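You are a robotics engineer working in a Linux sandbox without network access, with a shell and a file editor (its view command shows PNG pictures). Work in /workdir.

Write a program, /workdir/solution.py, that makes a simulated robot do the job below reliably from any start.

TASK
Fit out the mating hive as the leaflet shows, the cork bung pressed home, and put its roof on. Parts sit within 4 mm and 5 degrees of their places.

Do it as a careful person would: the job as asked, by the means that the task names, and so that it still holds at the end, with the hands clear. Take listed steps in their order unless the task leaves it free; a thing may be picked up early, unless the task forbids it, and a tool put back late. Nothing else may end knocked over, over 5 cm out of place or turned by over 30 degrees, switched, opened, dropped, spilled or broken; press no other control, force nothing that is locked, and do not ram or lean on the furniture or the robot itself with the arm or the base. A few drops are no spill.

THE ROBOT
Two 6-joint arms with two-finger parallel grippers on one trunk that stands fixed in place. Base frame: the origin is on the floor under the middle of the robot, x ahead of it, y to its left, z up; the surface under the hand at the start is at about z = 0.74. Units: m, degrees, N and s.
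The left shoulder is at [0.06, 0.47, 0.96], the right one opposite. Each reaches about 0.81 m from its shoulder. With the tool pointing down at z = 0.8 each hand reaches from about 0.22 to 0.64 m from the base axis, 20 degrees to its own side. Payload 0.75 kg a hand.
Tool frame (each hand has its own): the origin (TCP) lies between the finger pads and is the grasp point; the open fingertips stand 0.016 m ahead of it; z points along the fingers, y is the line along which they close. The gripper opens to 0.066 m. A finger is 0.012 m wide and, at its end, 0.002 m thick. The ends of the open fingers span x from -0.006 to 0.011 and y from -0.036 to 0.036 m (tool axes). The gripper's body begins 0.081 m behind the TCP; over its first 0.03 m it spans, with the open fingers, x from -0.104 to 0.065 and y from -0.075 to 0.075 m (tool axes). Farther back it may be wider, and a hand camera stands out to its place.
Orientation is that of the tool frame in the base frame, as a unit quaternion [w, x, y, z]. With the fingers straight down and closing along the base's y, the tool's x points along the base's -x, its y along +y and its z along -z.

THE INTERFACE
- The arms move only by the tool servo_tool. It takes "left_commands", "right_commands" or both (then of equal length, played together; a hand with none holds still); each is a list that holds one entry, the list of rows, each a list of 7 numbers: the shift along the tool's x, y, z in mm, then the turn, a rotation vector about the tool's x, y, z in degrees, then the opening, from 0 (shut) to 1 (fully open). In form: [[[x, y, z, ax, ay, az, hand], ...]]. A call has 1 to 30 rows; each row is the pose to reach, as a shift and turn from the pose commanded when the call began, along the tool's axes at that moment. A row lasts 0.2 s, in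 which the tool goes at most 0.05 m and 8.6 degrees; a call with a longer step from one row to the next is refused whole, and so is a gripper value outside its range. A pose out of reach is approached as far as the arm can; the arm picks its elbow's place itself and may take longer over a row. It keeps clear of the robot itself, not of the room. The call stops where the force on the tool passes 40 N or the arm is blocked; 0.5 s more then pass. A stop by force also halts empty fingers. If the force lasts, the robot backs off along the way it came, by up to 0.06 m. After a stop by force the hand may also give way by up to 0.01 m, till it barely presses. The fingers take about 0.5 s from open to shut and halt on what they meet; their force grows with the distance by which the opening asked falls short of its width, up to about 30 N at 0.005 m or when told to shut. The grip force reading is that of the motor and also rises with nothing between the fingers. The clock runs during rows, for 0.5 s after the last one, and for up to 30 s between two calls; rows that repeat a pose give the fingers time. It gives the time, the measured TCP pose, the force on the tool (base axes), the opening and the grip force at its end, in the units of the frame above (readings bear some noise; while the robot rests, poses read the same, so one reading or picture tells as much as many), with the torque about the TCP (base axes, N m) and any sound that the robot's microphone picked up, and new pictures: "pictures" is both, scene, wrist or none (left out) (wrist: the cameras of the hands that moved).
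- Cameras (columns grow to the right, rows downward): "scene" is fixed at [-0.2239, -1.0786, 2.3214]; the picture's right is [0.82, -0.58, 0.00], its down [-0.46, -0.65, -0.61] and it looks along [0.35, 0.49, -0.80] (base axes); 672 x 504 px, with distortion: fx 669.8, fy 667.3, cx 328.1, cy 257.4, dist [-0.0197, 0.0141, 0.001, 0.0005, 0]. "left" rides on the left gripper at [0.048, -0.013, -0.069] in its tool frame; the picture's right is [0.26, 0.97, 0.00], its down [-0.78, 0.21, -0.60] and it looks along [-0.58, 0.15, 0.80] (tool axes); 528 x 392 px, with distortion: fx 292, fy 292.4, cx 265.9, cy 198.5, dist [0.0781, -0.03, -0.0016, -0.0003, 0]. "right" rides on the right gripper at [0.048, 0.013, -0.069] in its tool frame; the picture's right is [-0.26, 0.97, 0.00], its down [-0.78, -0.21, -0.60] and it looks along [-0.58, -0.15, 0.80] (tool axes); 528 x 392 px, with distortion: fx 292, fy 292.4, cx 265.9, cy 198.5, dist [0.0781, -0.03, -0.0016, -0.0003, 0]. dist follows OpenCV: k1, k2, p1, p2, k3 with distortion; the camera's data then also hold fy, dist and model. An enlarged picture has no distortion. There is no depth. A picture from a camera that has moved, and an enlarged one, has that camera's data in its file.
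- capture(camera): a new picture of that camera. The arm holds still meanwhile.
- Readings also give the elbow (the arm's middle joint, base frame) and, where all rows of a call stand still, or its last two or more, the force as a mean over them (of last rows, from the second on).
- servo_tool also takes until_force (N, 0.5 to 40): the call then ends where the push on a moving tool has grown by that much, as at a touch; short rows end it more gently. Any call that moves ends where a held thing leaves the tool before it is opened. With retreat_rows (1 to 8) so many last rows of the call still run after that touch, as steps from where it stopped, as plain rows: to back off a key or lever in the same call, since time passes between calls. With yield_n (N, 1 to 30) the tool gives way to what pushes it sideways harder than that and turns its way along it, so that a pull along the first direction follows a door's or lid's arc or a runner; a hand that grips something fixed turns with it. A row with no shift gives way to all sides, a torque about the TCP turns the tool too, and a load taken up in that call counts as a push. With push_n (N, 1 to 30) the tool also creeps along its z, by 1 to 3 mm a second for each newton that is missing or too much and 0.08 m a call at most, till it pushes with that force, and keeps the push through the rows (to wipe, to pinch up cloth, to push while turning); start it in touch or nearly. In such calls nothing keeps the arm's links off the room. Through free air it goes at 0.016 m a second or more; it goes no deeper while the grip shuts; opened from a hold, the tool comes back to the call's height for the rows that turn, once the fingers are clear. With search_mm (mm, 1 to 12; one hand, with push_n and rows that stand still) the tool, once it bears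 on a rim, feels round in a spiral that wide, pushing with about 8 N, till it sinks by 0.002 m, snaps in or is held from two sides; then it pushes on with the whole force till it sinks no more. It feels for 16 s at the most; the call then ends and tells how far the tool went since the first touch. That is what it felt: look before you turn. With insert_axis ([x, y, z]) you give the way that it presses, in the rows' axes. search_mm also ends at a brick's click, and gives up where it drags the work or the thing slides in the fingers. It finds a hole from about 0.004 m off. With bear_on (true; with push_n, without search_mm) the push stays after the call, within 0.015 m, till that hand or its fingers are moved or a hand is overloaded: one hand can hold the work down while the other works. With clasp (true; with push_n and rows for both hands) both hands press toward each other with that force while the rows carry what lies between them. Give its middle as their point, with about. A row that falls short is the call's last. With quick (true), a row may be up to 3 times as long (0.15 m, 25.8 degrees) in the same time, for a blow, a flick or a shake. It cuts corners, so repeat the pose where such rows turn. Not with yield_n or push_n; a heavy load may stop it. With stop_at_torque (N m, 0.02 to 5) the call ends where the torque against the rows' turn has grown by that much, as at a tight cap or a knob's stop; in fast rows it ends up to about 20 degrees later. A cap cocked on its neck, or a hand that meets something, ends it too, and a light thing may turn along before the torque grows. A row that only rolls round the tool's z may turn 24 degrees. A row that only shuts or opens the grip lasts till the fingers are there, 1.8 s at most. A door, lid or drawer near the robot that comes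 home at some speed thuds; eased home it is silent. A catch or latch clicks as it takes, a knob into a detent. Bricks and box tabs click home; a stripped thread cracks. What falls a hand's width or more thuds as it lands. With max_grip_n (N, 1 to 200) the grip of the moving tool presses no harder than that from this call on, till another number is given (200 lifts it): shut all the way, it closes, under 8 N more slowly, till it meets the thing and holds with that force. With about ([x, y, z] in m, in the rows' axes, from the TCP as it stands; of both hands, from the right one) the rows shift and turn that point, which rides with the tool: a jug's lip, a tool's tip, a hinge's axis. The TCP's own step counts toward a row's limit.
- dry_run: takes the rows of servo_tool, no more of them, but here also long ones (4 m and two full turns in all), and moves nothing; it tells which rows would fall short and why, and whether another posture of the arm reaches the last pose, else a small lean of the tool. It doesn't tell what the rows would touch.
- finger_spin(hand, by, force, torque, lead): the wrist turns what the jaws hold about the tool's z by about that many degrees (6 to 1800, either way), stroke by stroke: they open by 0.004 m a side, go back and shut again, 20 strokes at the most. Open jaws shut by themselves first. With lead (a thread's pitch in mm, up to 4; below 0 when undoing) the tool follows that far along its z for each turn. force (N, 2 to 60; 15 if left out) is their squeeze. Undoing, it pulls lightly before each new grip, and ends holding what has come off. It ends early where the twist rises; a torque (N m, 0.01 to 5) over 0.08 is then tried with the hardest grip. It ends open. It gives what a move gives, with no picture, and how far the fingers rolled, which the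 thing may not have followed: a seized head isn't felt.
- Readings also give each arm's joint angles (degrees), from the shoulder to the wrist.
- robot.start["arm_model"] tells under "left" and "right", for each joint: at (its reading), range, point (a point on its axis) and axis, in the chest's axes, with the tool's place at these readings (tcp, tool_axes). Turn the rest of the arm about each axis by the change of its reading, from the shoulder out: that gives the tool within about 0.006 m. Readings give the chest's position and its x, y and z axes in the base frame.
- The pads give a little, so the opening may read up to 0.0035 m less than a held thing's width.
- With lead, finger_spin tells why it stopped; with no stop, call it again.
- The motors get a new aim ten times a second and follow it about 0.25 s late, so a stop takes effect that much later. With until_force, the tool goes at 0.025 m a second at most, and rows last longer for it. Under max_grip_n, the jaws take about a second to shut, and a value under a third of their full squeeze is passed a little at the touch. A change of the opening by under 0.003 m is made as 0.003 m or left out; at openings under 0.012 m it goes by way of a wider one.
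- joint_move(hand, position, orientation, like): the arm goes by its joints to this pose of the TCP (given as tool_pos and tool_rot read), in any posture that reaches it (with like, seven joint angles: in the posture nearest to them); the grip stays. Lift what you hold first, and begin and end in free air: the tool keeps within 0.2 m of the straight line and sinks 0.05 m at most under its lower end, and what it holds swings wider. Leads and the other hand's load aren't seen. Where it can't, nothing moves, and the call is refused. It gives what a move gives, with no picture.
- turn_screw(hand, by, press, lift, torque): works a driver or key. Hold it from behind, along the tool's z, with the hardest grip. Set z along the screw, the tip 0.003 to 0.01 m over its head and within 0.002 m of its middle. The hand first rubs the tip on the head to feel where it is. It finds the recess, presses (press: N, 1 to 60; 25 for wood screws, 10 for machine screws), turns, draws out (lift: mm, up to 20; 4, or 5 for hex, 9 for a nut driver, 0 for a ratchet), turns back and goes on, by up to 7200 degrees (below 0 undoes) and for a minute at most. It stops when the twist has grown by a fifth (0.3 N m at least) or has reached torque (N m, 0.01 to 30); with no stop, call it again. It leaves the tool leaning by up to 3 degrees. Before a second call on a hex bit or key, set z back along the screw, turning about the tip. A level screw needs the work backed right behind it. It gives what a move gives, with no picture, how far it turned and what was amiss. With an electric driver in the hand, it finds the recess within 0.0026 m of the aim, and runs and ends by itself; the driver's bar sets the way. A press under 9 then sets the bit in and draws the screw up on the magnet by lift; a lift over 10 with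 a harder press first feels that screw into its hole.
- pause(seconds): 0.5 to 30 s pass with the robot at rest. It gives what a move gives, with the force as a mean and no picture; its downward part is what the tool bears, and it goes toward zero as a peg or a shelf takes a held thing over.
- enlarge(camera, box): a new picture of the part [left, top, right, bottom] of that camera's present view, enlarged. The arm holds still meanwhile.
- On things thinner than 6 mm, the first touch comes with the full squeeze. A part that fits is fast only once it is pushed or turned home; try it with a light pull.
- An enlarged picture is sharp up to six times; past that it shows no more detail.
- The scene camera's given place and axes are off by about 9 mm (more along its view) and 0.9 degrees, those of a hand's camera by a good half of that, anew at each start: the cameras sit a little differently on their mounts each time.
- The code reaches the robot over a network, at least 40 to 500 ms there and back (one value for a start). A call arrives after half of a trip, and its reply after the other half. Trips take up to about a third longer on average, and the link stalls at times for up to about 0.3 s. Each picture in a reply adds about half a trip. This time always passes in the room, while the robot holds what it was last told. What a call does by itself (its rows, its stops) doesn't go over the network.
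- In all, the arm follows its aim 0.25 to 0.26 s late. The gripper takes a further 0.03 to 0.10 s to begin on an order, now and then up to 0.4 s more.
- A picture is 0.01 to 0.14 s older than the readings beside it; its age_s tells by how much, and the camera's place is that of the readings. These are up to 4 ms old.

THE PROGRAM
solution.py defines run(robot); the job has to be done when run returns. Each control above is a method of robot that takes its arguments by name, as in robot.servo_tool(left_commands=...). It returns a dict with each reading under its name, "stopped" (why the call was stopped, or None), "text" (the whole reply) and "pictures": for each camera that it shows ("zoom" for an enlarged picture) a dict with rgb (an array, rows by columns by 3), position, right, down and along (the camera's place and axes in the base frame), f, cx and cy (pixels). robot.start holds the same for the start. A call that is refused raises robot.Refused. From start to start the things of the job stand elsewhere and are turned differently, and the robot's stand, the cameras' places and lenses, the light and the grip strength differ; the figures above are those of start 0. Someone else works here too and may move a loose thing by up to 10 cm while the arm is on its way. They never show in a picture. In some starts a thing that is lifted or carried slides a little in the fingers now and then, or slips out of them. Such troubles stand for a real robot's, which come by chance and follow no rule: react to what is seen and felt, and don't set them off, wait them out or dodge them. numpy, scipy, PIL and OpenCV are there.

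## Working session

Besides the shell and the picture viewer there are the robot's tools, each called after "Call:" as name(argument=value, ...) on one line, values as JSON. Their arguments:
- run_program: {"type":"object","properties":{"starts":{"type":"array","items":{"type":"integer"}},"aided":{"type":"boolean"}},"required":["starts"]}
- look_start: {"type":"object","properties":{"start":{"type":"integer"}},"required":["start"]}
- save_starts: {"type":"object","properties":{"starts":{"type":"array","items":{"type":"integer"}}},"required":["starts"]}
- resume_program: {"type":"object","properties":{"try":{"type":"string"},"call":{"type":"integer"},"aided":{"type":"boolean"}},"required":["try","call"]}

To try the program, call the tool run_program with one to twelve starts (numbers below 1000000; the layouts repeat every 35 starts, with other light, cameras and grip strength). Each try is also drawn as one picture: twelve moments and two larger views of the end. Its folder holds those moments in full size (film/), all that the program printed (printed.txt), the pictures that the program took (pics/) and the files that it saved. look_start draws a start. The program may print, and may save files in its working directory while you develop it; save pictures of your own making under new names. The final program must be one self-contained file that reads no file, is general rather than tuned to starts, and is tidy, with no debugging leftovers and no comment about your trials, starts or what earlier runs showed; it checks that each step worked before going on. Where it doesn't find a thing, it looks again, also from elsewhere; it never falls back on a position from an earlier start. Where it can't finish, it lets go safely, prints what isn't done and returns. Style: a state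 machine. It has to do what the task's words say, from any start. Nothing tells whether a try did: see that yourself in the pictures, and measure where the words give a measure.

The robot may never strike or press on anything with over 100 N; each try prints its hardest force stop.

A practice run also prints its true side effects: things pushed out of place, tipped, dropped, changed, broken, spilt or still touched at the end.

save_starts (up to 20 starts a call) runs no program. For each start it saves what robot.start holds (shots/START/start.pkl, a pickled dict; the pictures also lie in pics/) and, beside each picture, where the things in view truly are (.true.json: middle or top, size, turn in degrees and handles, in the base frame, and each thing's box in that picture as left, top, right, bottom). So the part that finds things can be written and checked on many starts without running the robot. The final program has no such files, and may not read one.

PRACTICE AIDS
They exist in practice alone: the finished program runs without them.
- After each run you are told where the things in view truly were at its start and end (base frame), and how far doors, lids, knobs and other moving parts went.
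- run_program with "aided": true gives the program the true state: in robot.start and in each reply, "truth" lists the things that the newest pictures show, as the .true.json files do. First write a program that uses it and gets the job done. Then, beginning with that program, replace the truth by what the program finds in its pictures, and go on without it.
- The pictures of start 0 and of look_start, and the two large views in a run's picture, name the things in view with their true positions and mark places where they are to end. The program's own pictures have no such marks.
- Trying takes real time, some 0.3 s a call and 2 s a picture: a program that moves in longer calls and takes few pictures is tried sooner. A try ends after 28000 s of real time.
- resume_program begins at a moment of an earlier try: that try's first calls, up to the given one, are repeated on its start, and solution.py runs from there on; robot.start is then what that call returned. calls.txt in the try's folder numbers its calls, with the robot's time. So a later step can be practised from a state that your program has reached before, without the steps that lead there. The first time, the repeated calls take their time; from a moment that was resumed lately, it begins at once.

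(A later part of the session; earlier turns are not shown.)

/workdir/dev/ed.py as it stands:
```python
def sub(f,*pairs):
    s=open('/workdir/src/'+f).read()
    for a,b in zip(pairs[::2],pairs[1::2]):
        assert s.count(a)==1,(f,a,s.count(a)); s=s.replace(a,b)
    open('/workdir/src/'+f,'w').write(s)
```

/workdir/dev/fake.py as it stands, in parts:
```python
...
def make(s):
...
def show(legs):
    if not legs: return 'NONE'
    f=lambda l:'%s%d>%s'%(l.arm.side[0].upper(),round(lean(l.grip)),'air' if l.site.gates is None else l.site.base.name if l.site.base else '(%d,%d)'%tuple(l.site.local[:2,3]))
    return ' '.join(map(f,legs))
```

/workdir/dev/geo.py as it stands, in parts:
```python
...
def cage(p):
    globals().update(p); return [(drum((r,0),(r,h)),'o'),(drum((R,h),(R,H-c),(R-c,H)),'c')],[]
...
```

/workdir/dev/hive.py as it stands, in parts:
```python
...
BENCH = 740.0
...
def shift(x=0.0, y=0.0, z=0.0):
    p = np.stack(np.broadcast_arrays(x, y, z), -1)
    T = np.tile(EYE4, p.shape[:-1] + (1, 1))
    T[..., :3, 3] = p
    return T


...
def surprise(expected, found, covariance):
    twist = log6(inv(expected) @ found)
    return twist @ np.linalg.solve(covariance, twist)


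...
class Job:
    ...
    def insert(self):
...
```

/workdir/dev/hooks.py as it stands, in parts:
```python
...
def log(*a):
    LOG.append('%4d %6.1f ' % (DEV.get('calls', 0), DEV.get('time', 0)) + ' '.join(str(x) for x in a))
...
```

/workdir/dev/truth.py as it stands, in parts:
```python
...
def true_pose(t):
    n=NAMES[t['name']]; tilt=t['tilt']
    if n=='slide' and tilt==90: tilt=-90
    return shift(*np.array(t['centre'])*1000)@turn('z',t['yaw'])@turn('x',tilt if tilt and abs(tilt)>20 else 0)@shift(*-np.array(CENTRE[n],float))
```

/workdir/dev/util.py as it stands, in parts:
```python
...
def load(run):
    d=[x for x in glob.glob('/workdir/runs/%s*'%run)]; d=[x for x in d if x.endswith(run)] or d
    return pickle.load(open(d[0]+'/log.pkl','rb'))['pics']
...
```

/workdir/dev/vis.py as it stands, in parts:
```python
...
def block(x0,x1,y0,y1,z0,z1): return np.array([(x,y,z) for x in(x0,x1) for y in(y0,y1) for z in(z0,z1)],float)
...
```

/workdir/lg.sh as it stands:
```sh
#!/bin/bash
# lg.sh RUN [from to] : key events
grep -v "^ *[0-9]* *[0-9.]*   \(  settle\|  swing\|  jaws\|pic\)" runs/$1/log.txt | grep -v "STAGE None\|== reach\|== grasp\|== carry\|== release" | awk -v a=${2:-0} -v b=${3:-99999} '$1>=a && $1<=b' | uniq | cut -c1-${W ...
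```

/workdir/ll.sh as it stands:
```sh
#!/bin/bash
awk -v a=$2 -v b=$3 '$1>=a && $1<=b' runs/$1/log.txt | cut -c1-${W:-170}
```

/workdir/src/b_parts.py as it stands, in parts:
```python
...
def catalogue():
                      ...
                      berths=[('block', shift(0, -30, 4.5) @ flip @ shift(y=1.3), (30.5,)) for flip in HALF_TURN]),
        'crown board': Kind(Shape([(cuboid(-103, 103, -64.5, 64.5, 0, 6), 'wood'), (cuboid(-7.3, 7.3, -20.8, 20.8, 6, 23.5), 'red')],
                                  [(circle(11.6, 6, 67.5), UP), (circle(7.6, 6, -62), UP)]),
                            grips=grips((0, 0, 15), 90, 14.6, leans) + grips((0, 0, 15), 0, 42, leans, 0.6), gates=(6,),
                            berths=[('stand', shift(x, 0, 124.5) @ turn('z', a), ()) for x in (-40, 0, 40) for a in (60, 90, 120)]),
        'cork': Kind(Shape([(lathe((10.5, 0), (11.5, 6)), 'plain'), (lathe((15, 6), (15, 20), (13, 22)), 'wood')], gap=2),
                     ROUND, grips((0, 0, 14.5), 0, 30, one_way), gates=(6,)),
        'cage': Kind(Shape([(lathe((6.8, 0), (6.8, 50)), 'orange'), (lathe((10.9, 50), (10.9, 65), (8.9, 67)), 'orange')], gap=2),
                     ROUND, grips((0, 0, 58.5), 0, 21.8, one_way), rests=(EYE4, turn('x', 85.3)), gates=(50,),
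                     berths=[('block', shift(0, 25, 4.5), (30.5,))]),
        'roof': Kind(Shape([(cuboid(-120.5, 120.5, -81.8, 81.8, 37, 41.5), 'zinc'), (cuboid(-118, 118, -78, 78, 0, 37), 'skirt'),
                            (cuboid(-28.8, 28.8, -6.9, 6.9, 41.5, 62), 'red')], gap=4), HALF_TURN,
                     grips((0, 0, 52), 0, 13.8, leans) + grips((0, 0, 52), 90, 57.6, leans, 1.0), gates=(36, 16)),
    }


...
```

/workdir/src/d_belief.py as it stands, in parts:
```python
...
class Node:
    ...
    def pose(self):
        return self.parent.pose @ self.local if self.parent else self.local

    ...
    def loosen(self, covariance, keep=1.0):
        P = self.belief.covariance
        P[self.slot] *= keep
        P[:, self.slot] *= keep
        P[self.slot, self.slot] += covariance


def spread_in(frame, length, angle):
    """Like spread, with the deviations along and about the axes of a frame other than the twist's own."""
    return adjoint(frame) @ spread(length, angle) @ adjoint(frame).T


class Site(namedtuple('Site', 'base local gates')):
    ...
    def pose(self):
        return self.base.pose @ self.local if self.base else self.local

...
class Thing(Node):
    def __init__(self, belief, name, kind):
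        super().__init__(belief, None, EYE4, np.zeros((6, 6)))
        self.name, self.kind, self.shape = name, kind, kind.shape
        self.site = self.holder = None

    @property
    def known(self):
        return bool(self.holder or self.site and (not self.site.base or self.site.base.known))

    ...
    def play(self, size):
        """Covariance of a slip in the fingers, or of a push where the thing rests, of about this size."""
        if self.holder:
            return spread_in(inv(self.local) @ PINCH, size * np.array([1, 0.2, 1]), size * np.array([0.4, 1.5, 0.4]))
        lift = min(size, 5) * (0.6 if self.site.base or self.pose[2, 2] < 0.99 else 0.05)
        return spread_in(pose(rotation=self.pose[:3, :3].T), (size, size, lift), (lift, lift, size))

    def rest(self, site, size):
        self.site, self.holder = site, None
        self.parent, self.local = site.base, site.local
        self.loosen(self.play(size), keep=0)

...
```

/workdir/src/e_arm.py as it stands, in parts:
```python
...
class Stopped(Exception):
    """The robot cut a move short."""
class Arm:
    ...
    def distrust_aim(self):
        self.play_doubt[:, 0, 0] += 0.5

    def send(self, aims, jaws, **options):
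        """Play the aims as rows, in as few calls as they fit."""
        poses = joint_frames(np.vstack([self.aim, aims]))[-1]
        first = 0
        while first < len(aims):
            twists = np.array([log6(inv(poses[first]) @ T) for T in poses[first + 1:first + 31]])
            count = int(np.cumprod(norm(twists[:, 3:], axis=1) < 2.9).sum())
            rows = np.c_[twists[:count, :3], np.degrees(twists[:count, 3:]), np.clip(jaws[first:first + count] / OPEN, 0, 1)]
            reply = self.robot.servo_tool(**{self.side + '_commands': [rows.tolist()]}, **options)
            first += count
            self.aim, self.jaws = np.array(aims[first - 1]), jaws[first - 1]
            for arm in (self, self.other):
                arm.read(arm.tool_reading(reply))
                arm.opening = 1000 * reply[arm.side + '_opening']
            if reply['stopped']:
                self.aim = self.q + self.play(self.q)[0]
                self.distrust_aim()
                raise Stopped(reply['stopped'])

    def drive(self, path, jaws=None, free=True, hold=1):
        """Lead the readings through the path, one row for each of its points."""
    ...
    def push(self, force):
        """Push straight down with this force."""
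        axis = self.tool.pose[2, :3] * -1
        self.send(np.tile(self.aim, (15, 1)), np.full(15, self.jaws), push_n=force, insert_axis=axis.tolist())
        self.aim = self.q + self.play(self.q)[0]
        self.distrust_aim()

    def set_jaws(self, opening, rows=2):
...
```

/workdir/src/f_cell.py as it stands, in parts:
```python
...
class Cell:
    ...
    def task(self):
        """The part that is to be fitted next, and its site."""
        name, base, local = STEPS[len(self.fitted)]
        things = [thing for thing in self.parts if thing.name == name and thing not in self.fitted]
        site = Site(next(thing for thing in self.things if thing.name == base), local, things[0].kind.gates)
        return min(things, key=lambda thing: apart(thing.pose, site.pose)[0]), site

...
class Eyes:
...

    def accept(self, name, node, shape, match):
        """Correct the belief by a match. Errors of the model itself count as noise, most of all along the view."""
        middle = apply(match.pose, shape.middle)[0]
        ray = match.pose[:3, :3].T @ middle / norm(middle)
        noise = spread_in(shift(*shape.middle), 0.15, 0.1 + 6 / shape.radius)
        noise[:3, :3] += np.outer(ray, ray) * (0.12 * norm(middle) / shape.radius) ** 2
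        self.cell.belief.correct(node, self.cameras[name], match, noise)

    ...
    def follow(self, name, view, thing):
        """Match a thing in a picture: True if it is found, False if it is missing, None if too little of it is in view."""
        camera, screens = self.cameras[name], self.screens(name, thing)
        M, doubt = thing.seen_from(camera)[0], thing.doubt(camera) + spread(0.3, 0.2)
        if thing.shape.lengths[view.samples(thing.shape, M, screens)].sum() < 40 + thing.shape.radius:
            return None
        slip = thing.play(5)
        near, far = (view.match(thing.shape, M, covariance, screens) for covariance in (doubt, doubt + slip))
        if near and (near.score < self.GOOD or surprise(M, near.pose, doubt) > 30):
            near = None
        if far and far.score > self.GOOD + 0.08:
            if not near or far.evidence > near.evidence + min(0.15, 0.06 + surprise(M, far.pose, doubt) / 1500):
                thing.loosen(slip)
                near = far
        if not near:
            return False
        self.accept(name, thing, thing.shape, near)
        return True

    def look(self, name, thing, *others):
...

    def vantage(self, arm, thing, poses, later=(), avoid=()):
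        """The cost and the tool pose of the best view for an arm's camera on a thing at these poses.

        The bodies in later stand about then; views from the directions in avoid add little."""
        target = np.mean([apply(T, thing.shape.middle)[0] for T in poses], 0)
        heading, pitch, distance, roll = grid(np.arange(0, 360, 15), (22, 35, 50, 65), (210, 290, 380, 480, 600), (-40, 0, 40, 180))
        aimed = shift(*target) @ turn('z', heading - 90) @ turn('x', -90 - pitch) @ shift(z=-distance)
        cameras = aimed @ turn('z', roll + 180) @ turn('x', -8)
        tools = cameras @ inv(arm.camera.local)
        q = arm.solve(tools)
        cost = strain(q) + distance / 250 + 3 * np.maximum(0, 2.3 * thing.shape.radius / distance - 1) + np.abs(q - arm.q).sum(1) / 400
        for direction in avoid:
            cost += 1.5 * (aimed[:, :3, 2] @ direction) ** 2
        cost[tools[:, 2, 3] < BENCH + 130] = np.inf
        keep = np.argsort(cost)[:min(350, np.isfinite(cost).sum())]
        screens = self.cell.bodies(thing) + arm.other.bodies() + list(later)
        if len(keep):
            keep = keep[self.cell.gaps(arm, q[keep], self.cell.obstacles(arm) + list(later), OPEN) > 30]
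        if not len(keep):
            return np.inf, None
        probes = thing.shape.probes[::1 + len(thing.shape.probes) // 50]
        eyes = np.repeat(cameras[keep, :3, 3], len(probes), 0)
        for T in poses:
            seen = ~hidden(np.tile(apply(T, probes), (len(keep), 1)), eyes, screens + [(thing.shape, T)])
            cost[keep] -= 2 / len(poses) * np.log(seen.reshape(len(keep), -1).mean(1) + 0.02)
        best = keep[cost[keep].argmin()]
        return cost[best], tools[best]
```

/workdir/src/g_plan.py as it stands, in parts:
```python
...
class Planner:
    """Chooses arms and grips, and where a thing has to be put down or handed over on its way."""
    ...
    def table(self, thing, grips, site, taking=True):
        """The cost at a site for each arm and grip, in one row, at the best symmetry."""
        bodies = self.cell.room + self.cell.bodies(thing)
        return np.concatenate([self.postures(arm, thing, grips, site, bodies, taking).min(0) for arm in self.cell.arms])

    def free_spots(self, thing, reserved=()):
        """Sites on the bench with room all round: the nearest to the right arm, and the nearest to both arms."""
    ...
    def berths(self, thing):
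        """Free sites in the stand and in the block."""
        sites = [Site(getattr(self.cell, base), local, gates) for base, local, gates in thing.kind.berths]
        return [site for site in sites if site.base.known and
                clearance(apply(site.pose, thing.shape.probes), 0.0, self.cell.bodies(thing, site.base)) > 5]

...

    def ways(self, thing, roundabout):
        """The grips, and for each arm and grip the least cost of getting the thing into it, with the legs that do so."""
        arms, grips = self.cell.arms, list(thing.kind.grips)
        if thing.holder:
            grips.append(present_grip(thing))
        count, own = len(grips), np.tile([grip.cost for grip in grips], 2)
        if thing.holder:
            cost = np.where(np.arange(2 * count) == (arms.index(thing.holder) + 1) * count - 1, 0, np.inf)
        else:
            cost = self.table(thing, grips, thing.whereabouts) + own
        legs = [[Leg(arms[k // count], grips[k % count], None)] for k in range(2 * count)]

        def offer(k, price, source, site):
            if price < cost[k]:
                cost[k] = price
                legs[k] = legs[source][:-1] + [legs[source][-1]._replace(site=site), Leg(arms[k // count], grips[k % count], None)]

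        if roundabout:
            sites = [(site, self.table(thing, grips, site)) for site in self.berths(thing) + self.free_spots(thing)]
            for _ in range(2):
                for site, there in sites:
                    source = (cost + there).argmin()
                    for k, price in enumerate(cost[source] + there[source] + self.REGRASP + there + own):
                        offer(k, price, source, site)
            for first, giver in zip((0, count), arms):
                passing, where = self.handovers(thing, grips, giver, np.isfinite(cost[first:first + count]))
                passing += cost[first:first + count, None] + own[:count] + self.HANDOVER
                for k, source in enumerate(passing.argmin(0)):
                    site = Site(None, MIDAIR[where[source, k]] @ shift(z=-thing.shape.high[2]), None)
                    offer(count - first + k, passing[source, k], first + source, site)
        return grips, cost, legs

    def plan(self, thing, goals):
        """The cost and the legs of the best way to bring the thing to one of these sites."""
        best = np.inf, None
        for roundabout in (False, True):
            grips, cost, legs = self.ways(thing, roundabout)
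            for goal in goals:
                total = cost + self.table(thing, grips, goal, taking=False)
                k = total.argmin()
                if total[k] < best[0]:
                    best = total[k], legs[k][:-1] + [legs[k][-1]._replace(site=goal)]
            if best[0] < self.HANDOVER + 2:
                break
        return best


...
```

View /workdir/pics/a.png

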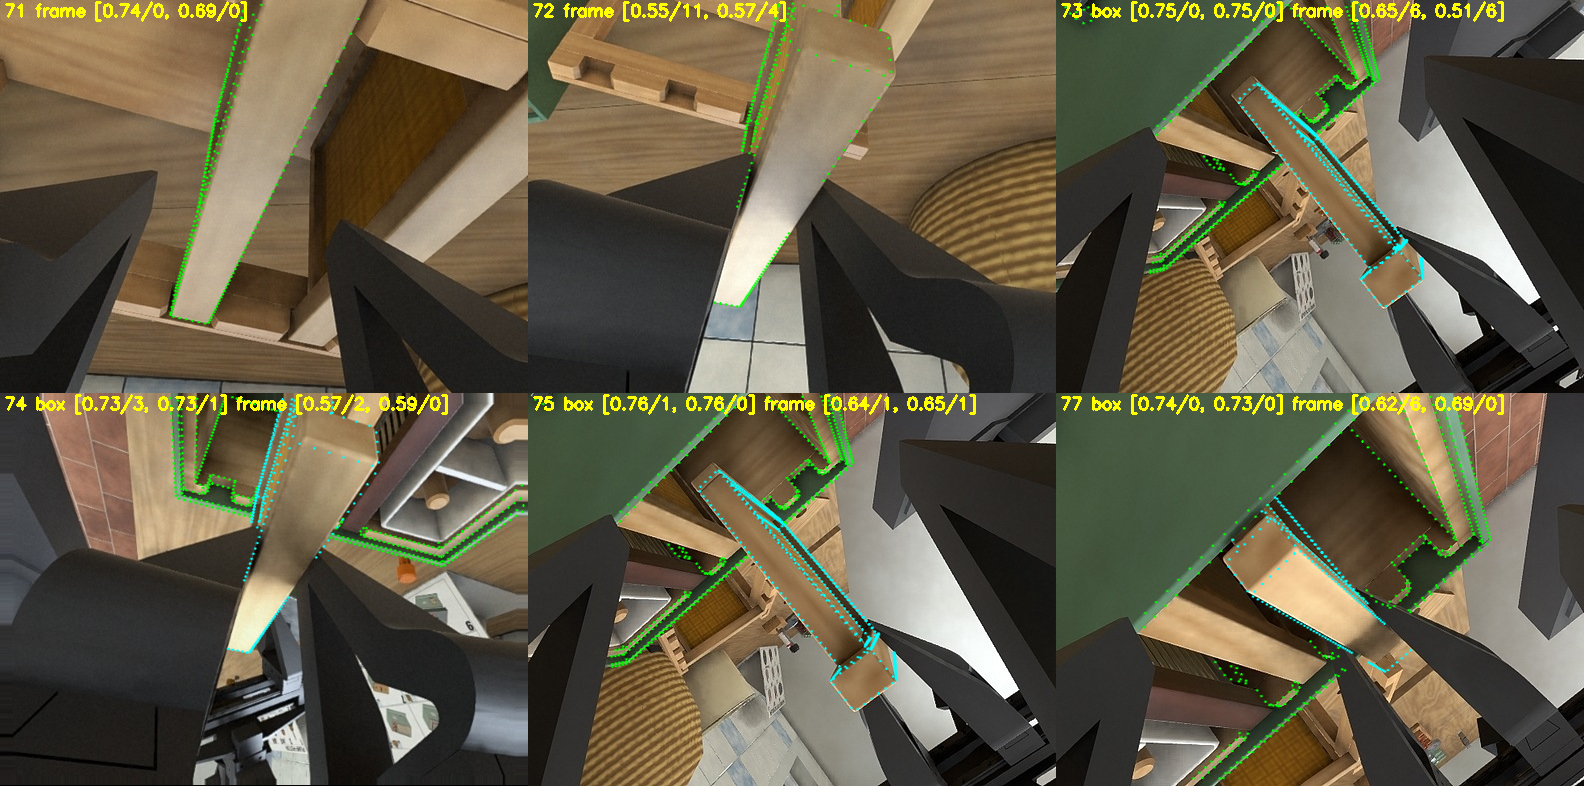

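```bash
cd /workdir && W=150 ./lg.sh 013_start3 | grep -v "lower.*True" | tail -22; echo; W=150 ./lg.sh 013_start53 | grep -v "lower.*True" | tail -32; echo;  W=150 ./lg.sh 013_start7 | grep -v "lower.*True" | tail -12; echo;  W=150 ./lg.sh 013_start5 | grep -v "lower.*True" | tail -12
```

```text
 371  717.5   in hand [ 0.2  0.1  0.6  0.1  0.1 -0.2] 
 373  727.8 == insert frame 
 398  767.4 RELEASED frame off [0.8 0.7 0.1 0.2 0.4 0.3] 
 398  767.4 PLAN frame 3.7 L12>box 
 410  791.6   in hand [ 0.6  0.1 -0.2  0.2  0.  -0.2] 
 412  800.7 == insert frame 
 418  810.5   lower 100.5 False at [  0.6   0.4 104.1   0.4  -0.3  -0.1] 
 455  866.5 RELEASED frame off [-0.3  2.8  7.2  0.   6.2 -0.1] 
 455  866.5 PLAN frame 7.1 L24>box (4.0s)
 468  898.8   in hand [-1.6 -0.5  2.5  0.3 -0.6 -0. ] 
 470  908.2 == insert frame 
 502  958.1 RELEASED frame off [ 0.9  0.9 -0.1  0.   1.2 -0.1] 
 502  958.1 PLAN slide 3.6 R24>box 
 516  985.0   in hand [-2.6  0.  11.  -2.1  0.6  1.8] 
 516  985.0 PLAN slide inf NONE (2.6s)
 516  985.0 == give_up slide no way to move the slide 
 516  985.0 PLAN slide 7.9 R25>air L90>(330,3) (3.5s)
 520 1008.1   in hand [-2.4  0.1 10.7 -2.   0.7  1.5] 
 530 1028.3   in hand [ 2.9  0.1 -0.7 -0.3  0.6 -0.2] 
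 532 1043.3 == insert slide 
 540 1056.1 RELEASED slide off [-0.5  0.   0.3 -0.3 -0.3  0.1] 
 540 1056.1 == finish slide 

 173  316.7 RELEASED excluder off [ 0.4 -0.3 -0.3  0.1  1.3 -0. ] 
 173  316.7 PLAN frame 8.2 L24>stand R35>box (5.1s)
 173  316.7 PLAN frame 8.2 L24>stand R35>box (5.0s)
 184  345.9   in hand [-0.3 -0.4 -1.7 -0.5  1.2 -0.4] 
 186  354.8 == insert frame 
 215  390.1 RELEASED frame off [-0.5 -0.4  0.1 -0.1  0.1  0.1] 
 215  390.1 PLAN frame 1.6 R35>box 
 229  418.1   in hand [-1.1  0.  -1.4 -0.2 -0.  -0. ] 
 231  429.6 == insert frame 
 255  460.1 RELEASED frame off [ 0.7  0.4  0.1 -0.1  0.9  0.2] 
 255  460.1 PLAN frame 8.2 L24>stand R35>box (5.9s)
 257  478.0 == recover frame Lost(frame)
 259  483.7 == seek frame 
 265  494.4 look_down [425.3  27.8 440.    0.    0. ] missing [frame] 
 267  497.5 look_down [425.3  27.8 340.   25.    0. ] missing [frame] 
 269  502.7 look_down [ 520 -620  440    0    0] missing [frame] 
 271  507.4 look_down [520 400 440   0   0] missing [frame] 
 273  510.9 look_down [520 130 440   0   0] missing [frame] 
 275  514.3 look_down [ 520 -370  440    0    0] missing [frame] 
 277  518.6 look_down [ 520 -120  440    0    0] missing [frame] 
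 279  524.4 look_down [ 400. -620.  340.   25.    0.] missing [frame] 
 282  535.6 look_down [400. 400. 340.  25.   0.] missing [frame] 
 284  539.2 look_down [400. 130. 340.  25.   0.] missing [frame] 
 286  542.5 look_down [ 400. -370.  340.   25.    0.] missing [frame] 
 288  546.5 look_down [ 400. -120.  340.   25.    0.] missing [frame] 
 291  556.3 look_down [ 620.  -620.   380.   -25.     0.1] missing [frame] 
 295  569.0 look_down [620.  400.  380.  -25.    0.1] missing [frame] 
 297  572.6 look_down [620.  130.  380.  -25.    0.1] missing [frame] 
 299  576.2 look_down [ 620.  -370.   380.   -25.     0.1] missing [frame] 
 302  587.6 look_down [ 620.  -120.   380.   -25.     0.1] missing [frame] 
 302  587.6 == give_up frame not found: frame 
 302  587.6 == finish frame 

 461 1039.5   in hand [-0.6 -0.1  0.8 -0.  -0.2  0. ] 
 464 1057.7 == insert cork 
 469 1064.7   lower -1.0 False at [ 0.7  1.   4.  -0.3 -0.5  0.1] 
 469 1064.7 == press cork 
 470 1068.4 TEXT heard: snap
 470 1068.4   push 12 at [ 1.   0.7  0.4 -0.2 -0.7  0.2] force [-1.9, -2.2, 14.3]time_s: 1068.4|left_tool_pos: [0.401, -0.0962, 0.9691]|left_tool_rot:
 473 1074.4   push 20 at [ 2.9  0.4 -2.9 -0.7 -0.9 -0. ] force [-3.2, -2.8, 27.6]time_s: 1074.4|left_tool_pos: [0.401, -0.0967, 0.9687]|left_tool_rot:
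 476 1080.1   push 30 at [ 2.5  0.6  0.4 -0.7 -0.9  0.1] force [-3.7, -3.7, 38.4]time_s: 1080.1|left_tool_pos: [0.401, -0.0969, 0.9678]|left_tool_rot:
 484 1088.9 RELEASED cork off [ 0.3 -0.1  0.4  0.1  0.1  0. ] 
 484 1088.9 PLAN cage inf NONE 
 484 1088.9 == give_up cage no way to move the cage 
 484 1088.9 == finish cage 

   1    0.0 calibrate left True 0.75/2 [-0.1  4.2  1.1 -0.1  0.1 -0. ] 
   2    0.0 calibrate right True 0.78/1 [-0.7 -0.3  0.8 -0.2 -0.1  0.2] 
   7   10.2 unknown ['cork']
  15   10.2 == give_up  not found: cork 
  15   10.2 == finish  
```

```bash
cd /workdir && W=165 ./ll.sh 013_start53 0 14 | head -12; W=165 ./ll.sh 013_start53 255 264 | grep "pic"; python3 - <<'EOF'
import pickle,numpy as np
h=pickle.load(open('/workdir/runs/013_start53/log.pkl','rb'))['history']
for c,t in h:
    if c in (0,5,6,7,8,257,258,262,263):
        print(c,[(x['name'][:8],x['centre'],x['yaw']) for x in t if x['name'] in('comb frame','frame stand','queen excluder')])
EOF
W=165 ./ll.sh 013_start3 502 517;  W=165 ./ll.sh 013_start3 440 456 | grep "frame\|lower"
```

```text
   1    0.0 calibrate left True 0.84/1 [-1.5 -0.4  4.1  0.   0.1 -0.2] 
   2    0.0 calibrate right True 0.78/2 [-2.5  1.8  2.2 -0.  -0.3  0.2] 
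   3    5.5     swing left off [-0.6  0.1 -0.   0.6  0.2 -0.4] 
   4    8.9     swing right off [ 0.8  0.1  0.3 -0.6 -0.   0.8] 
   7    8.9 unknown []
   8    8.9   pic 0 left crown board True 0.77/4 0.77/4 len 738 moved [  8.5 -22.6  12.3  -3.1  -0.5   0.6] vs truth [ 0.   0.1 -0.1] tilt 0/0
   9    8.9   pic 1 right box True 0.71/3 0.71/3 len 375 moved [  5.   22.1 -13.2  -0.5  -1.6  -3.7] vs truth [ 0.3 -0.1  0.3] tilt 0/0
  10    8.9   pic 2 right roof True 0.78/7 0.78/6 len 1637 moved [-1.4 -1.8 -6.5 -0.7 -0.1 -1.1] vs truth [-0.7 -0.6 -0. ] tilt 0/0
  11    8.9   pic 3 right feeder True 0.69/1 0.69/1 len 989 moved [-1.1  0.9  0.1  0.  -0.  -0.6] vs truth [0.6 0.5 0. ] tilt 0/0
  12    8.9   pic 4 scene box True 0.63/5 0.63/4 len 3820 moved [-17.8 -16.7  -0.1  -0.1   0.9   0.1] vs truth [1.2 0.9 0.3] tilt 0/0
  13    8.9   pic 5 scene roof True 0.73/11 0.73/1 len 1994 moved [ 2.1  0.8 -0.8  0.   0.2  0.2] vs truth [-0.3 -1.2 -0. ] tilt 0/0
  14    8.9   pic 6 scene feeder True 0.75/1 0.75/1 len 1297 moved [-0.1 -0.  -0.  -0.  -0.   0.1] vs truth [ 0.2 -0.3  0. ] tilt 0/0
 255  460.1   pic 68 left box True 0.75/0 0.75/0 len 1156 moved [-0.1  0.   0.   0.  -0.  -0. ] vs truth [1.5 0.2 0.3] tilt 0/0
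 255  460.1   pic 68 left frame True 0.82/1 0.83/1 len 367 moved [ 0.1  0.7 -0.4 -0.1  0.1 -0. ] vs truth [ 1.8 -0.3 -0.5] tilt 0/1
 257  478.0   pic 69 left stand True 0.55/0 0.55/0 len 1106 moved [ 0.2 -0.2 -0.   0.  -0.1  0. ] vs truth [0.7 2.  0.2] tilt 0/0
 257  478.0   pic 69 left frame False -0.01/4 0.06/7 len 409 moved [0. 0. 0. 0. 0. 0.] vs truth [-18.6 -44.2  -0.8] tilt 0/0
 261  487.9   pic 70 left stand True 0.53/1 0.53/0 len 2295 moved [-1.3 -1.  -0.  -0.   0.2  0. ] vs truth [0.6 1.9 0.2] tilt 0/0
 261  487.9   pic 70 left frame False 0.07/2 0.07/2 len 1111 moved [0. 0. 0. 0. 0. 0.] vs truth [-18.7 -44.3  -0.8] tilt 0/0
 263  491.2   pic 71 left stand True 0.58/0 0.58/0 len 3292 moved [ 0.  -0.2  0.  -0.   0.  -0. ] vs truth [0.6 1.9 0.2] tilt 0/0
0 [('comb fra', [0.462, 0.119, 0.814], -112.0), ('comb fra', [0.444, 0.072, 0.814], -112.0), ('comb fra', [0.425, 0.026, 0.814], -112.0), ('queen ex', [0.406, -0.02, 0.809], -112.0), ('frame st', [0.434, 0.049, 0.802], -112.0)]
5 [('comb fra', [0.462, 0.119, 0.814], -112.0), ('comb fra', [0.444, 0.072, 0.814], -112.0), ('comb fra', [0.425, 0.026, 0.814], -112.0), ('queen ex', [0.406, -0.02, 0.809], -112.0)]
6 [('comb fra', [0.462, 0.119, 0.814], -112.0), ('comb fra', [0.444, 0.072, 0.814], -112.0), ('comb fra', [0.425, 0.026, 0.814], -112.0), ('queen ex', [0.406, -0.02, 0.809], -112.0)]
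7 [('comb fra', [0.462, 0.119, 0.814], -112.0), ('comb fra', [0.425, 0.026, 0.814], -112.0), ('queen ex', [0.406, -0.02, 0.809], -112.0)]
8 [('comb fra', [0.462, 0.119, 0.814], -112.0), ('comb fra', [0.425, 0.026, 0.814], -112.0), ('queen ex', [0.406, -0.02, 0.809], -112.0)]
257 [('comb fra', [0.462, 0.119, 0.814], -112.0), ('comb fra', [0.444, 0.072, 0.814], -112.0), ('comb fra', [0.49, -0.376, 0.814], -167.0), ('queen ex', [0.456, -0.383, 0.809], -167.0), ('frame st', [0.434, 0.049, 0.802], -112.0)]
258 [('comb fra', [0.462, 0.119, 0.814], -112.0), ('comb fra', [0.444, 0.072, 0.814], -112.0), ('comb fra', [0.49, -0.376, 0.814], -167.0), ('queen ex', [0.456, -0.383, 0.809], -167.0), ('frame st', [0.434, 0.049, 0.802], -112.0)]
262 [('comb fra', [0.462, 0.119, 0.814], -112.0), ('comb fra', [0.444, 0.072, 0.814], -112.0), ('comb fra', [0.49, -0.376, 0.814], -167.0), ('queen ex', [0.456, -0.383, 0.809], -167.0), ('frame st', [0.434, 0.049, 0.802], -112.0)]
263 [('comb fra', [0.462, 0.119, 0.814], -112.0), ('comb fra', [0.444, 0.072, 0.814], -112.0), ('comb fra', [0.49, -0.376, 0.814], -167.0), ('queen ex', [0.456, -0.383, 0.809], -167.0), ('frame st', [0.434, 0.049, 0.802], -112.0)]
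 502  958.1   pic 132 right box True 0.73/2 0.73/1 len 1275 moved [ 0.1  0.1 -0.   0.  -0.1 -0. ] vs truth [ 0.4 -0.9  0.3] tilt 0/0
 502  958.1   pic 132 right frame True 0.80/1 0.77/0 len 289 moved [ 0.1 -0.  -0.9 -0.3 -0.  -0.1] vs truth [ 1.1  0.8 -0.7] tilt 0/1
 502  958.1 RELEASED frame off [ 0.9  0.9 -0.1  0.   1.2 -0.1] 
 502  958.1 PLAN slide 3.6 R24>box 
 502  958.1 STAGE None 
 502  958.1 PLAN slide 3.6 R24>box 
 502  958.1 == reach slide 
 503  966.2     swing right off [ 0.1  0.3 -0.5 -0.2 -0.2 -0.1] 
 504  966.2   pic 133 right slide True 0.82/2 0.82/1 len 211 moved [-3.2  1.  -1.3  0.3  0.3  0.5] vs truth [-2.1  0.8 -0.5] tilt 41/41
 504  966.2 == grasp slide 
 506  969.0   pic 134 right slide True 0.73/0 0.72/0 len 349 moved [-0.2  0.1 -0.1 -0.1  0.1 -0.1] vs truth [-2.1  1.  -0.5] tilt 41/41
 507  971.4     settle right miss 1.6 
 512  979.5     settle right miss 1.4 
 513  981.0     jaws right 0 -> 15.1 force 31.3 
 516  985.0   pic 135 right slide True 0.45/2 0.80/6 len 290 moved [-3.3  6.2 -9.1 -0.6  2.6 -0.8] vs truth [-2.3  1.7 -0.4] tilt 41/41
 516  985.0   in hand [-2.6  0.  11.  -2.1  0.6  1.8] 
 516  985.0 PLAN slide inf NONE (2.6s)
 516  985.0 == give_up slide no way to move the slide 
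 516  985.0 PLAN slide 7.9 R25>air L90>(330,3) (3.5s)
 516  985.0 == carry slide 
 442  846.8   pic 118 right frame True 0.65/1 0.65/1 len 539 moved [ 0.2  0.   0.  -0.   0.   0. ] vs truth [ 0.1  1.7 -0.6] tilt 1/0
 443  846.8   pic 119 left frame True 0.76/2 0.78/0 len 318 moved [-0.  -0.   0.1  0.  -0.1 -0. ] vs truth [-0.6  1.2 -0.6] tilt 1/0
 448  857.2   lower 11.5 True at [-0.5 -0.9 11.9  0.   0.1 -0.1] 
 449  859.1   lower -1.5 True at [ 0.1 -0.6 -0.1  0.   0.1 -0.1] 
 449  859.1 == release frame 
 454  866.5   pic 120 left frame True 0.89/1 0.67/9 len 679 moved [-0.   2.1  6.4  0.5  6.4 -0.1] vs truth [3.5 6.2 6. ] tilt 0/6
 455  866.5   pic 121 right frame True 0.53/3 0.76/8 len 446 moved [-0.4  0.7  0.9 -0.4 -0.3 -0.1] vs truth [3.8 6.3 6.9] tilt 0/6
 455  866.5 RELEASED frame off [-0.3  2.8  7.2  0.   6.2 -0.1] 
 455  866.5 PLAN frame 7.1 L24>box (4.0s)
 455  866.5 == reach frame 
```

```bash
cd /workdir && cat dev/fake.py dev/study2.py dev/study3.py dev/offline.py dev/bench.py dev/t_find2.py
```

```text
from util import *
import types
LAY=pickle.load(open('/workdir/dev/layouts.pkl','rb'))
def populate(cell,truth):
    for t in sorted(truth,key=lambda t:t['name']!='frame stand'):
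        n=NAMES[t['name']]; T=true_pose(t)
        free=[x for x in cell.things if x.name==n and not x.known]
        if not free or any(x.name==n and x.known and norm(x.pose[:3,3]-T[:3,3])<15 for x in cell.things): continue
        if n in('frame','excluder') and cell.stand.known: free[0].rest(Site(cell.stand,inv(cell.stand.pose)@T,(111,13)),1)
        else: free[0].rest(Site(None,T,()),1)
    cell.bound_room()
def make(s):
    robot=types.SimpleNamespace(start=pickle.load(open(f'/workdir/shots/{s}/start.pkl','rb')))
    cell=Cell(robot); truth=list(LAY[s]); names=[t['name'] for t in truth]
    if 'frame stand' not in names: truth.append(dict(name='frame stand',centre=[.5,.22,.802],yaw=-90,tilt=0))
    populate(cell,truth)
    for k,x in enumerate([t for t in cell.things if t.name in('frame','excluder')]):
        if not x.known:
            for sl in STAND_SLOTS[::1 if x.name=='frame' else -1]:
                if all(norm(y.local[:3,3]-(sl,0,BAR_TOP))>15 for y in cell.things if y.parent is cell.stand): x.rest(Site(cell.stand,shift(sl,0,BAR_TOP),(111,13)),1); break
    for x in cell.things:
        if not x.known:
            for X,Y in [(370,-470),(400,-420),(350,-560),(410,-560),(330,-400),(330,-640),(330,-250),(330,-120),(450,-350),(330,-480),(340,-540),(420,-640),(400,-760)]:
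                T=shift(X,Y,BENCH)@turn('z',-90)
                if clearance(apply(T,x.shape.probes),0.,cell.bodies())>12: x.rest(Site(None,T,()),1); break
    return cell
def lean(g): return np.degrees(np.arccos(-g.tool[2,2]))
def show(legs):
    if not legs: return 'NONE'
    f=lambda l:'%s%d>%s'%(l.arm.side[0].upper(),round(lean(l.grip)),'air' if l.site.gates is None else l.site.base.name if l.site.base else '(%d,%d)'%tuple(l.site.local[:2,3]))
    return ' '.join(map(f,legs))
from fake import *
import time
for s in map(int,sys.argv[1:]):
    cell=make(s); P=Planner(cell); S=Stager(cell,P); t=time.time(); e=S.effort(cell.box.pose); t1=time.time()-t
    b=S.better_place(); B=cell.box.pose
    out='%2d box (%d,%d) %4d effort %.0f (%.1fs)'%(s,B[0,3],B[1,3],np.degrees(np.arctan2(B[1,0],B[0,0])),e,t1)
    if b:
        c,legs=S.drag(b[0]); out+=' -> (%d,%d) effort %.0f drag %.1f %s %s'%(b[0][0,3],b[0][1,3],S.effort(*b),c,show(legs),[t.name for t in b[1]])
    print(out,'%.0fs'%(time.time()-t),flush=True)
from fake import *
import time
for s in map(int,sys.argv[1:]):
    cell=make(s); P=Planner(cell); S=Stager(cell,P); b=S.better_place(); B=cell.box.pose
    out='%2d box (%d,%d) %4d'%(s,B[0,3],B[1,3],np.degrees(np.arctan2(B[1,0],B[0,0])))
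    if b:
        out+=' -> (%d,%d) %s'%(b[0][0,3],b[0][1,3],[t.name for t in b[1]])
        res=[(cell.box.shape,T) for T in S.track(b[0])]
        for t in b[1]:
            c,legs=P.plan(t,P.free_spots(t,res)); out+=' [%.0f %s]'%(c,show(legs))
            if legs: t.rest(legs[-1].site,1)
        cell.box.local=b[0]
    print(out); out='     '
    while len(cell.fitted)<12:
        t,site=cell.task(); c,legs=P.plan(t,[site]); out+=' | %s %.0f %s'%(t.name[:4],c,show(legs).replace('>box','').replace('>feeder','').replace('>crown board','')); t.rest(site,1); cell.fitted.append(t)
    print(out,flush=True)
"""offline.py START : run solution.py's logic on a perfect kinematic stand-in (looks always succeed)"""
import sys,pickle,types,os; sys.path[:0]=['/workdir']
import solution as S, numpy as np
from solution import *
LAY=pickle.load(open('/workdir/dev/layouts.pkl','rb'))
class Fake:
    class Refused(Exception): pass
    def __init__(s,n):
        s.start=pickle.load(open(f'/workdir/shots/{n}/start.pkl','rb')); s.start['truth']=LAY[n]; s.r={k:v for k,v in s.start.items() if k!='truth'}; s.r['stopped']=None; s.r['text']=''
    def capture(s,camera): return dict(pictures=s.start['pictures'])
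    def servo_tool(s,**k):
        job=DEV['job']
        for arm in job.cell.arms:
            rows=k.get(arm.side+'_commands')
            if not rows: continue
            R=np.array(rows[0]); assert len(R)<=30
            P=[EYE4]+[exp6(np.r_[r[:3],np.radians(r[3:6])]) for r in R]
            for a,b in zip(P,P[1:]): assert apart(a,b)[0]<50 and apart(a,b)[1]<8.6,apart(a,b)
            q=arm.q.copy(); C=joint_frames(arm.aim)[-1]
            for p in P[1:]:
                aim=joint_angles(C@p); m,h=arm.play(q)
                for _ in range(3): q=np.clip(q,aim-m-h,aim-m+h); m,h=arm.play(q)
            T=arm.shoulder@joint_frames(q)[-1]; x,y,z,w=Rotation.from_matrix(T[:3,:3]).as_quat()
            s.r[arm.side+'_tool_pos']=T[:3,3]/1000; s.r[arm.side+'_tool_rot']=[w,x,y,z]
            s.r[arm.side+'_opening']=R[-1,6]*.066 if R[-1,6]>0 else (arm.grip.width-1)/1000
            s.r['time_s']+=len(R)*.2+.5
        return dict(s.r)
Eyes.look=lambda *a:True; Arm.push=lambda *a:None; Eyes.calibrate=lambda *a:True
os.makedirs('/tmp/off',exist_ok=True); os.chdir('/tmp/off')
for n in sys.argv[1:]:
    LOG.clear(); TRUTH.clear(); DEV['calls']=0; S.run(Fake(int(n))); os.rename('log.txt',f'log{n}.txt'); print(n,DEV['time'])
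"""bench.py RUN [names] : re-match logged fits with a wide prior; errors against truth"""
from util import *
import re,types
def cases(run):
    d=[x for x in glob.glob('/workdir/runs/%s*'%run)][0]
    P=pickle.load(open(d+'/log.pkl','rb'))['pics']; lines=[l for l in open(d+'/log.txt') if re.search(r'  pic \d+',l)]
    fits=[(k,p,f) for k,p in enumerate(P) for f in p['fits']]
    for (k,p,f),l in zip(fits,lines):
        m=re.search(r'vs truth \[(.*)\] tilt (-?\d+)/',l)
        if m: yield k,p,f,apply(f['C']@f['after'],CENTRE[f['name']])[0]-np.array(m[1].split(),float),int(m[2])
if __name__=='__main__':
    import fake
    cell=fake.make(8); K={t.name:t.shape for t in cell.things}
    names=sys.argv[2].split(',') if len(sys.argv)>2 else list(K); out={}; t0=time.time()
    for k,p,f,centre,tilt in cases(sys.argv[1]):
        if f['name'] not in names or f['camera']=='scene': continue
        view=view_of(p); back=inv(f['C']); bodies=[(K[n],back@T) for n,T in f['others']]; held=None
        for arm,(q,op,tool) in zip(cell.arms,f['arms']):
            b=arm.hand_bodies(tool,op); bodies+=[(s,back@T) for s,T in (b[:2] if arm.side==f['camera'] else b)]
            if op<45 and norm(tool[:3,3]-centre)<70: held=tool
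        M=f['after'] if abs(np.degrees(np.arccos(min(1,(f['C']@f['after'])[2,2])))-tilt)<3 else f['before']
        slip=spread_in(inv(f['C']@M)@held@PINCH,5*np.array([1,.25,1]),5*np.array([.7,1.5,.7])) if held is not None else spread((5,5,3),(3,3,5))
        m=view.match(K[f['name']],M,f['doubt']+slip,bodies)
        if m is None: continue
        T=f['C']@m.pose; e=apply(T,CENTRE[f['name']])[0]-centre-(1.1,.5,0); te=np.degrees(np.arccos(min(1,T[2,2])))-tilt
        own=held is not None and norm(f['C'][:3,3]-held[:3,3])<100
        out.setdefault((f['name'],'own' if own else 'held' if held is not None else 'rest'),[]).append((norm(e),abs(te),m.score))
        if norm(e)>4 or abs(te)>3: print(k,f['name'],'own' if own else '',e,'tilt %.1f'%te,'%.2f'%m.score)
    for k,v in out.items(): v=np.array(v); print(k,len(v),'pos rms %.1f tilt rms %.1f score %.2f min %.2f'%(*np.sqrt((v[:,:2]**2).mean(0)),v[:,2].mean(),v[:,2].min()))
    print('time',time.time()-t0)
from t_find import *
REC=[]
for s in map(int,sys.argv[1:]):
    cell,D,truth=survey_data(s); eyes=Eyes(cell); F=Finder(cell,eyes); t0=time.time(); cur={}; notes=[]
    for th,x in zip(cell.parts[3:7],STAND_SLOTS[::-1]): th.rest(Site(cell.stand,shift(x,0,BAR_TOP),(111,13)),.5)
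    def shoot(name,points=None,margin=0):
        if points is not None:
            for d in cur['tiles']:
                v=view_of(d)
                if v.shows(points).all(): return v
        return view_of(cur['full'])
    eyes.shoot=shoot; _try=F.try_at
    def try_at(name,view,shape,T,size):
        r=_try(name,view,shape,T,size)
        if r[1] is not None:
            n=cur['thing'].name; p=apply(eyes.cameras[name].pose@r[1].pose,shape.middle)[0]
            e=min([norm((apply(true_pose(t),shape.middle)[0]-p)[:2]) for t in truth if NAMES[t['name']]==n]+[999])
            col={k:round(float(likeness(View.read(view.tones,view.pixels(apply(r[1].pose,v))[None])-view.wood(),k).mean()),2) for k,v in shape.spots().items()}
            if size<2 or e>30 and r[0]>.45:
                im=draw(view,shape,r[1].pose,k=2); u,v=view.pixels(apply(r[1].pose,shape.middle))[0]*2; w=max(2.6*shape.radius*view.focal/apply(r[1].pose,shape.middle)[0,2],60)
                REC.append((s,n,size<2,e,r[1].score,col,cv2.resize(cv2.getRectSubPix(im,(int(2*w),int(2*w)),(u,v)),(200,200),interpolation=cv2.INTER_AREA)))
            if e>45 and r[1].score>F.SURE.get(n,.5)-.06 or e<45 and size<2 and r[1].score<F.SURE.get(n,.5)+.02: notes.append('%s%s %.2f/%.2f%s'%(n[:5],'Z'*(size<2),r[0],r[1].score,' FALSE' if e>45 else ''))
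        return r
    F.try_at=try_at; _spot=F.spot
    def spot(name,view,thing,area): cur['thing']=thing; return _spot(name,view,thing,area)
    F.spot=spot
    for k in (0,6,3,9,12):
        d=D[k]; cur.update(full=d,tiles=D[k+1:k+3]); pose_arms(cell,d); F.scan(d['camera'],500,d['tag'][1],300,0)
    res=[]
    for th in cell.things:
        if th.name in('frame','excluder'): continue
        if not th.known: res.append(th.name+' MISSING'); continue
        tt=[true_pose(t) for t in truth if NAMES[t['name']]==th.name]; m=lambda T:apply(T,th.shape.middle)[0]
        T=min(tt,key=lambda T:norm(m(T)-m(th.pose))); a=min(apart(T@S,th.pose)[1] for S in th.kind.symmetry); a=a*(th.name!='cage' or a<160)
        if norm(m(T)-m(th.pose))>12 or a>9: res.append('%s %s %.0fdeg'%(th.name,(m(th.pose)-m(T)).round(),a))
    print(s,'%.0fs'%(time.time()-t0),res,'\n     ',', '.join(notes),flush=True)
pickle.dump(REC,open('/tmp/rec%s.pkl'%sys.argv[1],'wb'))
```

```bash
cd /workdir && python3 - <<'EOF'
import sys; sys.path.insert(0,'/workdir/dev')
from ed import sub
# ---- eyes
sub('f_cell.py','''    def accept(self, name, node, shape, match):''','''    def accept(self, name, node, shape, match, noise=0.0):''',
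'''        noise = spread_in(shift(*shape.middle), 0.15, 0.1 + 6 / shape.radius)
''','''        noise = noise + spread_in(shift(*shape.middle), 0.15, 0.1 + 6 / shape.radius)
''',
'''        if far and far.score > self.GOOD + 0.08:
            if not near or far.evidence > near.evidence + min(0.15, 0.06 + surprise(M, far.pose, doubt) / 1500):
                thing.loosen(slip)
                near = far
        if not near:
            return False
        self.accept(name, thing, thing.shape, near)
        return True
''','''        if far and far.score > max(self.GOOD + 0.08, near.score - 0.03 if near else 0):
            if not near or far.evidence > near.evidence + min(0.15, 0.06 + surprise(M, far.pose, doubt) / 1500):
                thing.loosen(slip)
                near = far
        thing.missed = not near
        if near:
            own = thing.holder and thing.holder.side == name    # a hand's own camera sees a slip only end on
            self.accept(name, thing, thing.shape, near, thing.play(1) if own else 0.0)
        return bool(near)
''',
'''    def vantage(self, arm, thing, poses, later=(), avoid=()):
        """The cost and the tool pose of the best view for an arm's camera on a thing at these poses.

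        The bodies in later stand about then; views from the directions in avoid add little."""
''','''    def vantage(self, arm, thing, poses, later=()):
        """The cost and the tool pose of the best view for an arm's camera on a thing at these poses.

        The bodies in later stand about then. A slip in the fingers shows best along their line of closing."""
''',
'''        for direction in avoid:
            cost += 1.5 * (aimed[:, :3, 2] @ direction) ** 2
''','''        if thing.holder:
            cost -= 4 * (aimed[:, :3, 2] @ thing.holder.tool.pose[:3, 1]) ** 2
''')
sub('d_belief.py','''        self.site = self.holder = None

    @property
    def known''','''        self.site = self.holder = None
        self.missed = False         # by the latest picture that should have shown it

    @property
    def known''',
'''        self.site, self.holder = site, None
        self.parent''','''        self.site, self.holder, self.missed = site, None, False
        self.parent''')
sub('e_arm.py','''        """Play the aims as rows, in as few calls as they fit."""''','''        """Play the aims as rows, in as few calls as they fit, and return the last reply."""''',
'''                raise Stopped(reply['stopped'])
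''','''                raise Stopped(reply['stopped'])
        return reply
''',
'''        """Push straight down with this force."""
        axis = self.tool.pose[2, :3] * -1
        self.send(np.tile(self.aim, (15, 1)), np.full(15, self.jaws), push_n=force, insert_axis=axis.tolist())
        self.aim = self.q + self.play(self.q)[0]
        self.distrust_aim()
''','''        """Push straight down with this force, and tell whether something was heard to snap in."""
        axis = self.tool.pose[2, :3] * -1
        reply = self.send(np.tile(self.aim, (15, 1)), np.full(15, self.jaws), push_n=force, insert_axis=axis.tolist())
        self.aim = self.q + self.play(self.q)[0]
        self.distrust_aim()
        return 'snap' in reply['text']
''')
sub('b_parts.py','''ROUND, grips((0, 0, 58.5), 0, 21.8, one_way), rests''','''ROUND, grips((0, 0, 58.5), 0, 21.8, one_way) + grips((0, 0, 58.5), 0, 21.8, (70, 85, 100), 3, 70), rests''')
# ---- planner
sub('g_plan.py','''    def ways(self, thing, roundabout):
        """The grips, and for each arm and grip the least cost of getting the thing into it, with the legs that do so."""
''','''    def ways(self, thing, rounds):
        """The grips, and for each arm and grip the least cost of getting the thing into it, with the legs that do so.

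        Each round allows the thing to be put down twice and handed over once."""
''',
'''        if roundabout:
            sites = [(site, self.table(thing, grips, site)) for site in self.berths(thing) + self.free_spots(thing)]
            for _ in range(2):
                for site, there in sites:
                    source = (cost + there).argmin()
                    for k, price in enumerate(cost[source] + there[source] + self.REGRASP + there + own):
                        offer(k, price, source, site)
''','''        sites = [(site, self.table(thing, grips, site)) for site in self.berths(thing) + self.free_spots(thing)] if rounds else []
        for _ in range(rounds):
            for site, there in 2 * sites:
                source = (cost + there).argmin()
                for k, price in enumerate(cost[source] + there[source] + self.REGRASP + there + own):
                    offer(k, price, source, site)
''',
'''        for roundabout in (False, True):
            grips, cost, legs = self.ways(thing, roundabout)
''','''        for rounds, enough in enumerate((self.HANDOVER + 2, np.inf, np.inf)):
            grips, cost, legs = self.ways(thing, rounds)
''','''            if best[0] < self.HANDOVER + 2:
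''','''            if best[0] < enough:
''')
EOF
python3 build.py && cd dev && cat > study5.py <<'EOF'
from fake import *
for s in map(int,sys.argv[1:]):
    cell=make(s); P=Planner(cell); cage=cell.parts[10]
    for k in range(10): t,site=cell.task(); t.rest(site,1); cell.fitted.append(t)
    cell.box.local=shift(440,-120,BENCH)@pose(rotation=cell.box.pose[:3,:3])
    t0=time.time(); c,legs=P.plan(cage,[cell.task()[1]]); print(s,cage.pose[:3,3],cage.pose[:3,2],cell.block.pose[:3,3],'%.1f'%c,show(legs),'%.1fs'%(time.time()-t0))
    print(P.table(cage,cage.kind.grips,cage.whereabouts).reshape(2,-1))
EOF
python3 study5.py 0 7
```

```text
0 [ 346.67 -396.71  746.08] [ 0.07 -0.99  0.09] [ 350. -560.  740.] 4.8 R70>crown board 0.4s
[[ inf  inf  inf  inf  inf  inf  inf  inf  inf  inf  inf  inf  inf  inf  inf  inf  inf  inf]
 [ inf  inf  inf  inf  inf  inf  inf  inf  inf  inf 0.   0.   0.   0.   0.19 0.19 0.   0.  ]]
7 [ 403.51 -530.81  746.08] [ 0.1  -0.99  0.09] [ 330. -250.  740.] 3.1 R35>crown board 0.4s
[[inf inf inf inf inf inf inf inf inf inf inf inf inf inf inf inf inf inf]
 [inf inf inf inf inf inf  0. inf  0.  0.  0.  0.  0.  0.  0.  0.  0.  0.]]
```

```bash
cd /workdir/dev && cat > study5.py <<'EOF'
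from fake import *
h=pickle.load(open('/workdir/runs/013_start7/log.pkl','rb'))['history']
T={}
for c,t in h:
    for x in t: T[x['name']]=x
print(T['queen cage'],T['slotted block'])
cell=make(7); P=Planner(cell); cage=cell.parts[10]
cell.block.local=true_pose(T['slotted block']); cage.local=true_pose(T['queen cage']); cell.box.local=true_pose(T['hive box'])
for k in range(10): t,site=cell.task(); t.rest(site,1); cell.fitted.append(t)
t0=time.time(); c,legs=P.plan(cage,[cell.task()[1]]); print(cage.pose[:3,3],cage.pose[:3,2],cell.block.pose[:3,3],'%.1f'%c,show(legs),'%.1fs'%(time.time()-t0))
print(P.table(cage,cage.kind.grips,cage.whereabouts).reshape(2,-1))
EOF
python3 study5.py; cd ..; grep -n "cage" runs/013_start7/log.txt | head
```

```text
{'name': 'queen cage', 'centre': [0.407, -0.564, 0.749], 'size': [0.022, 0.022, 0.067], 'yaw': 6.0, 'tilt': 85, 'foot_top_z': [0.731, 0.767]} {'name': 'slotted block', 'centre': [0.41, -0.644, 0.757], 'size': [0.08, 0.1, 0.035], 'yaw': -86.0, 'tilt': 0, 'foot_top_z': [0.74, 0.775]}
[ 403.51 -530.81  746.08] [ 0.1  -0.99  0.09] [ 410.  -644.   739.5] 13.3 R85>(330,-6) R35>crown board 2.2s
[[ inf  inf  inf  inf  inf  inf  inf  inf  inf  inf  inf  inf  inf  inf  inf  inf  inf  inf]
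 [ inf  inf  inf  inf  inf  inf  inf  inf  inf  inf  inf  inf  inf  inf 0.3   inf 2.78 0.  ]]
684: 484 1088.9 PLAN cage inf NONE 
685: 484 1088.9 == give_up cage no way to move the cage 
686: 484 1088.9 == finish cage 
```

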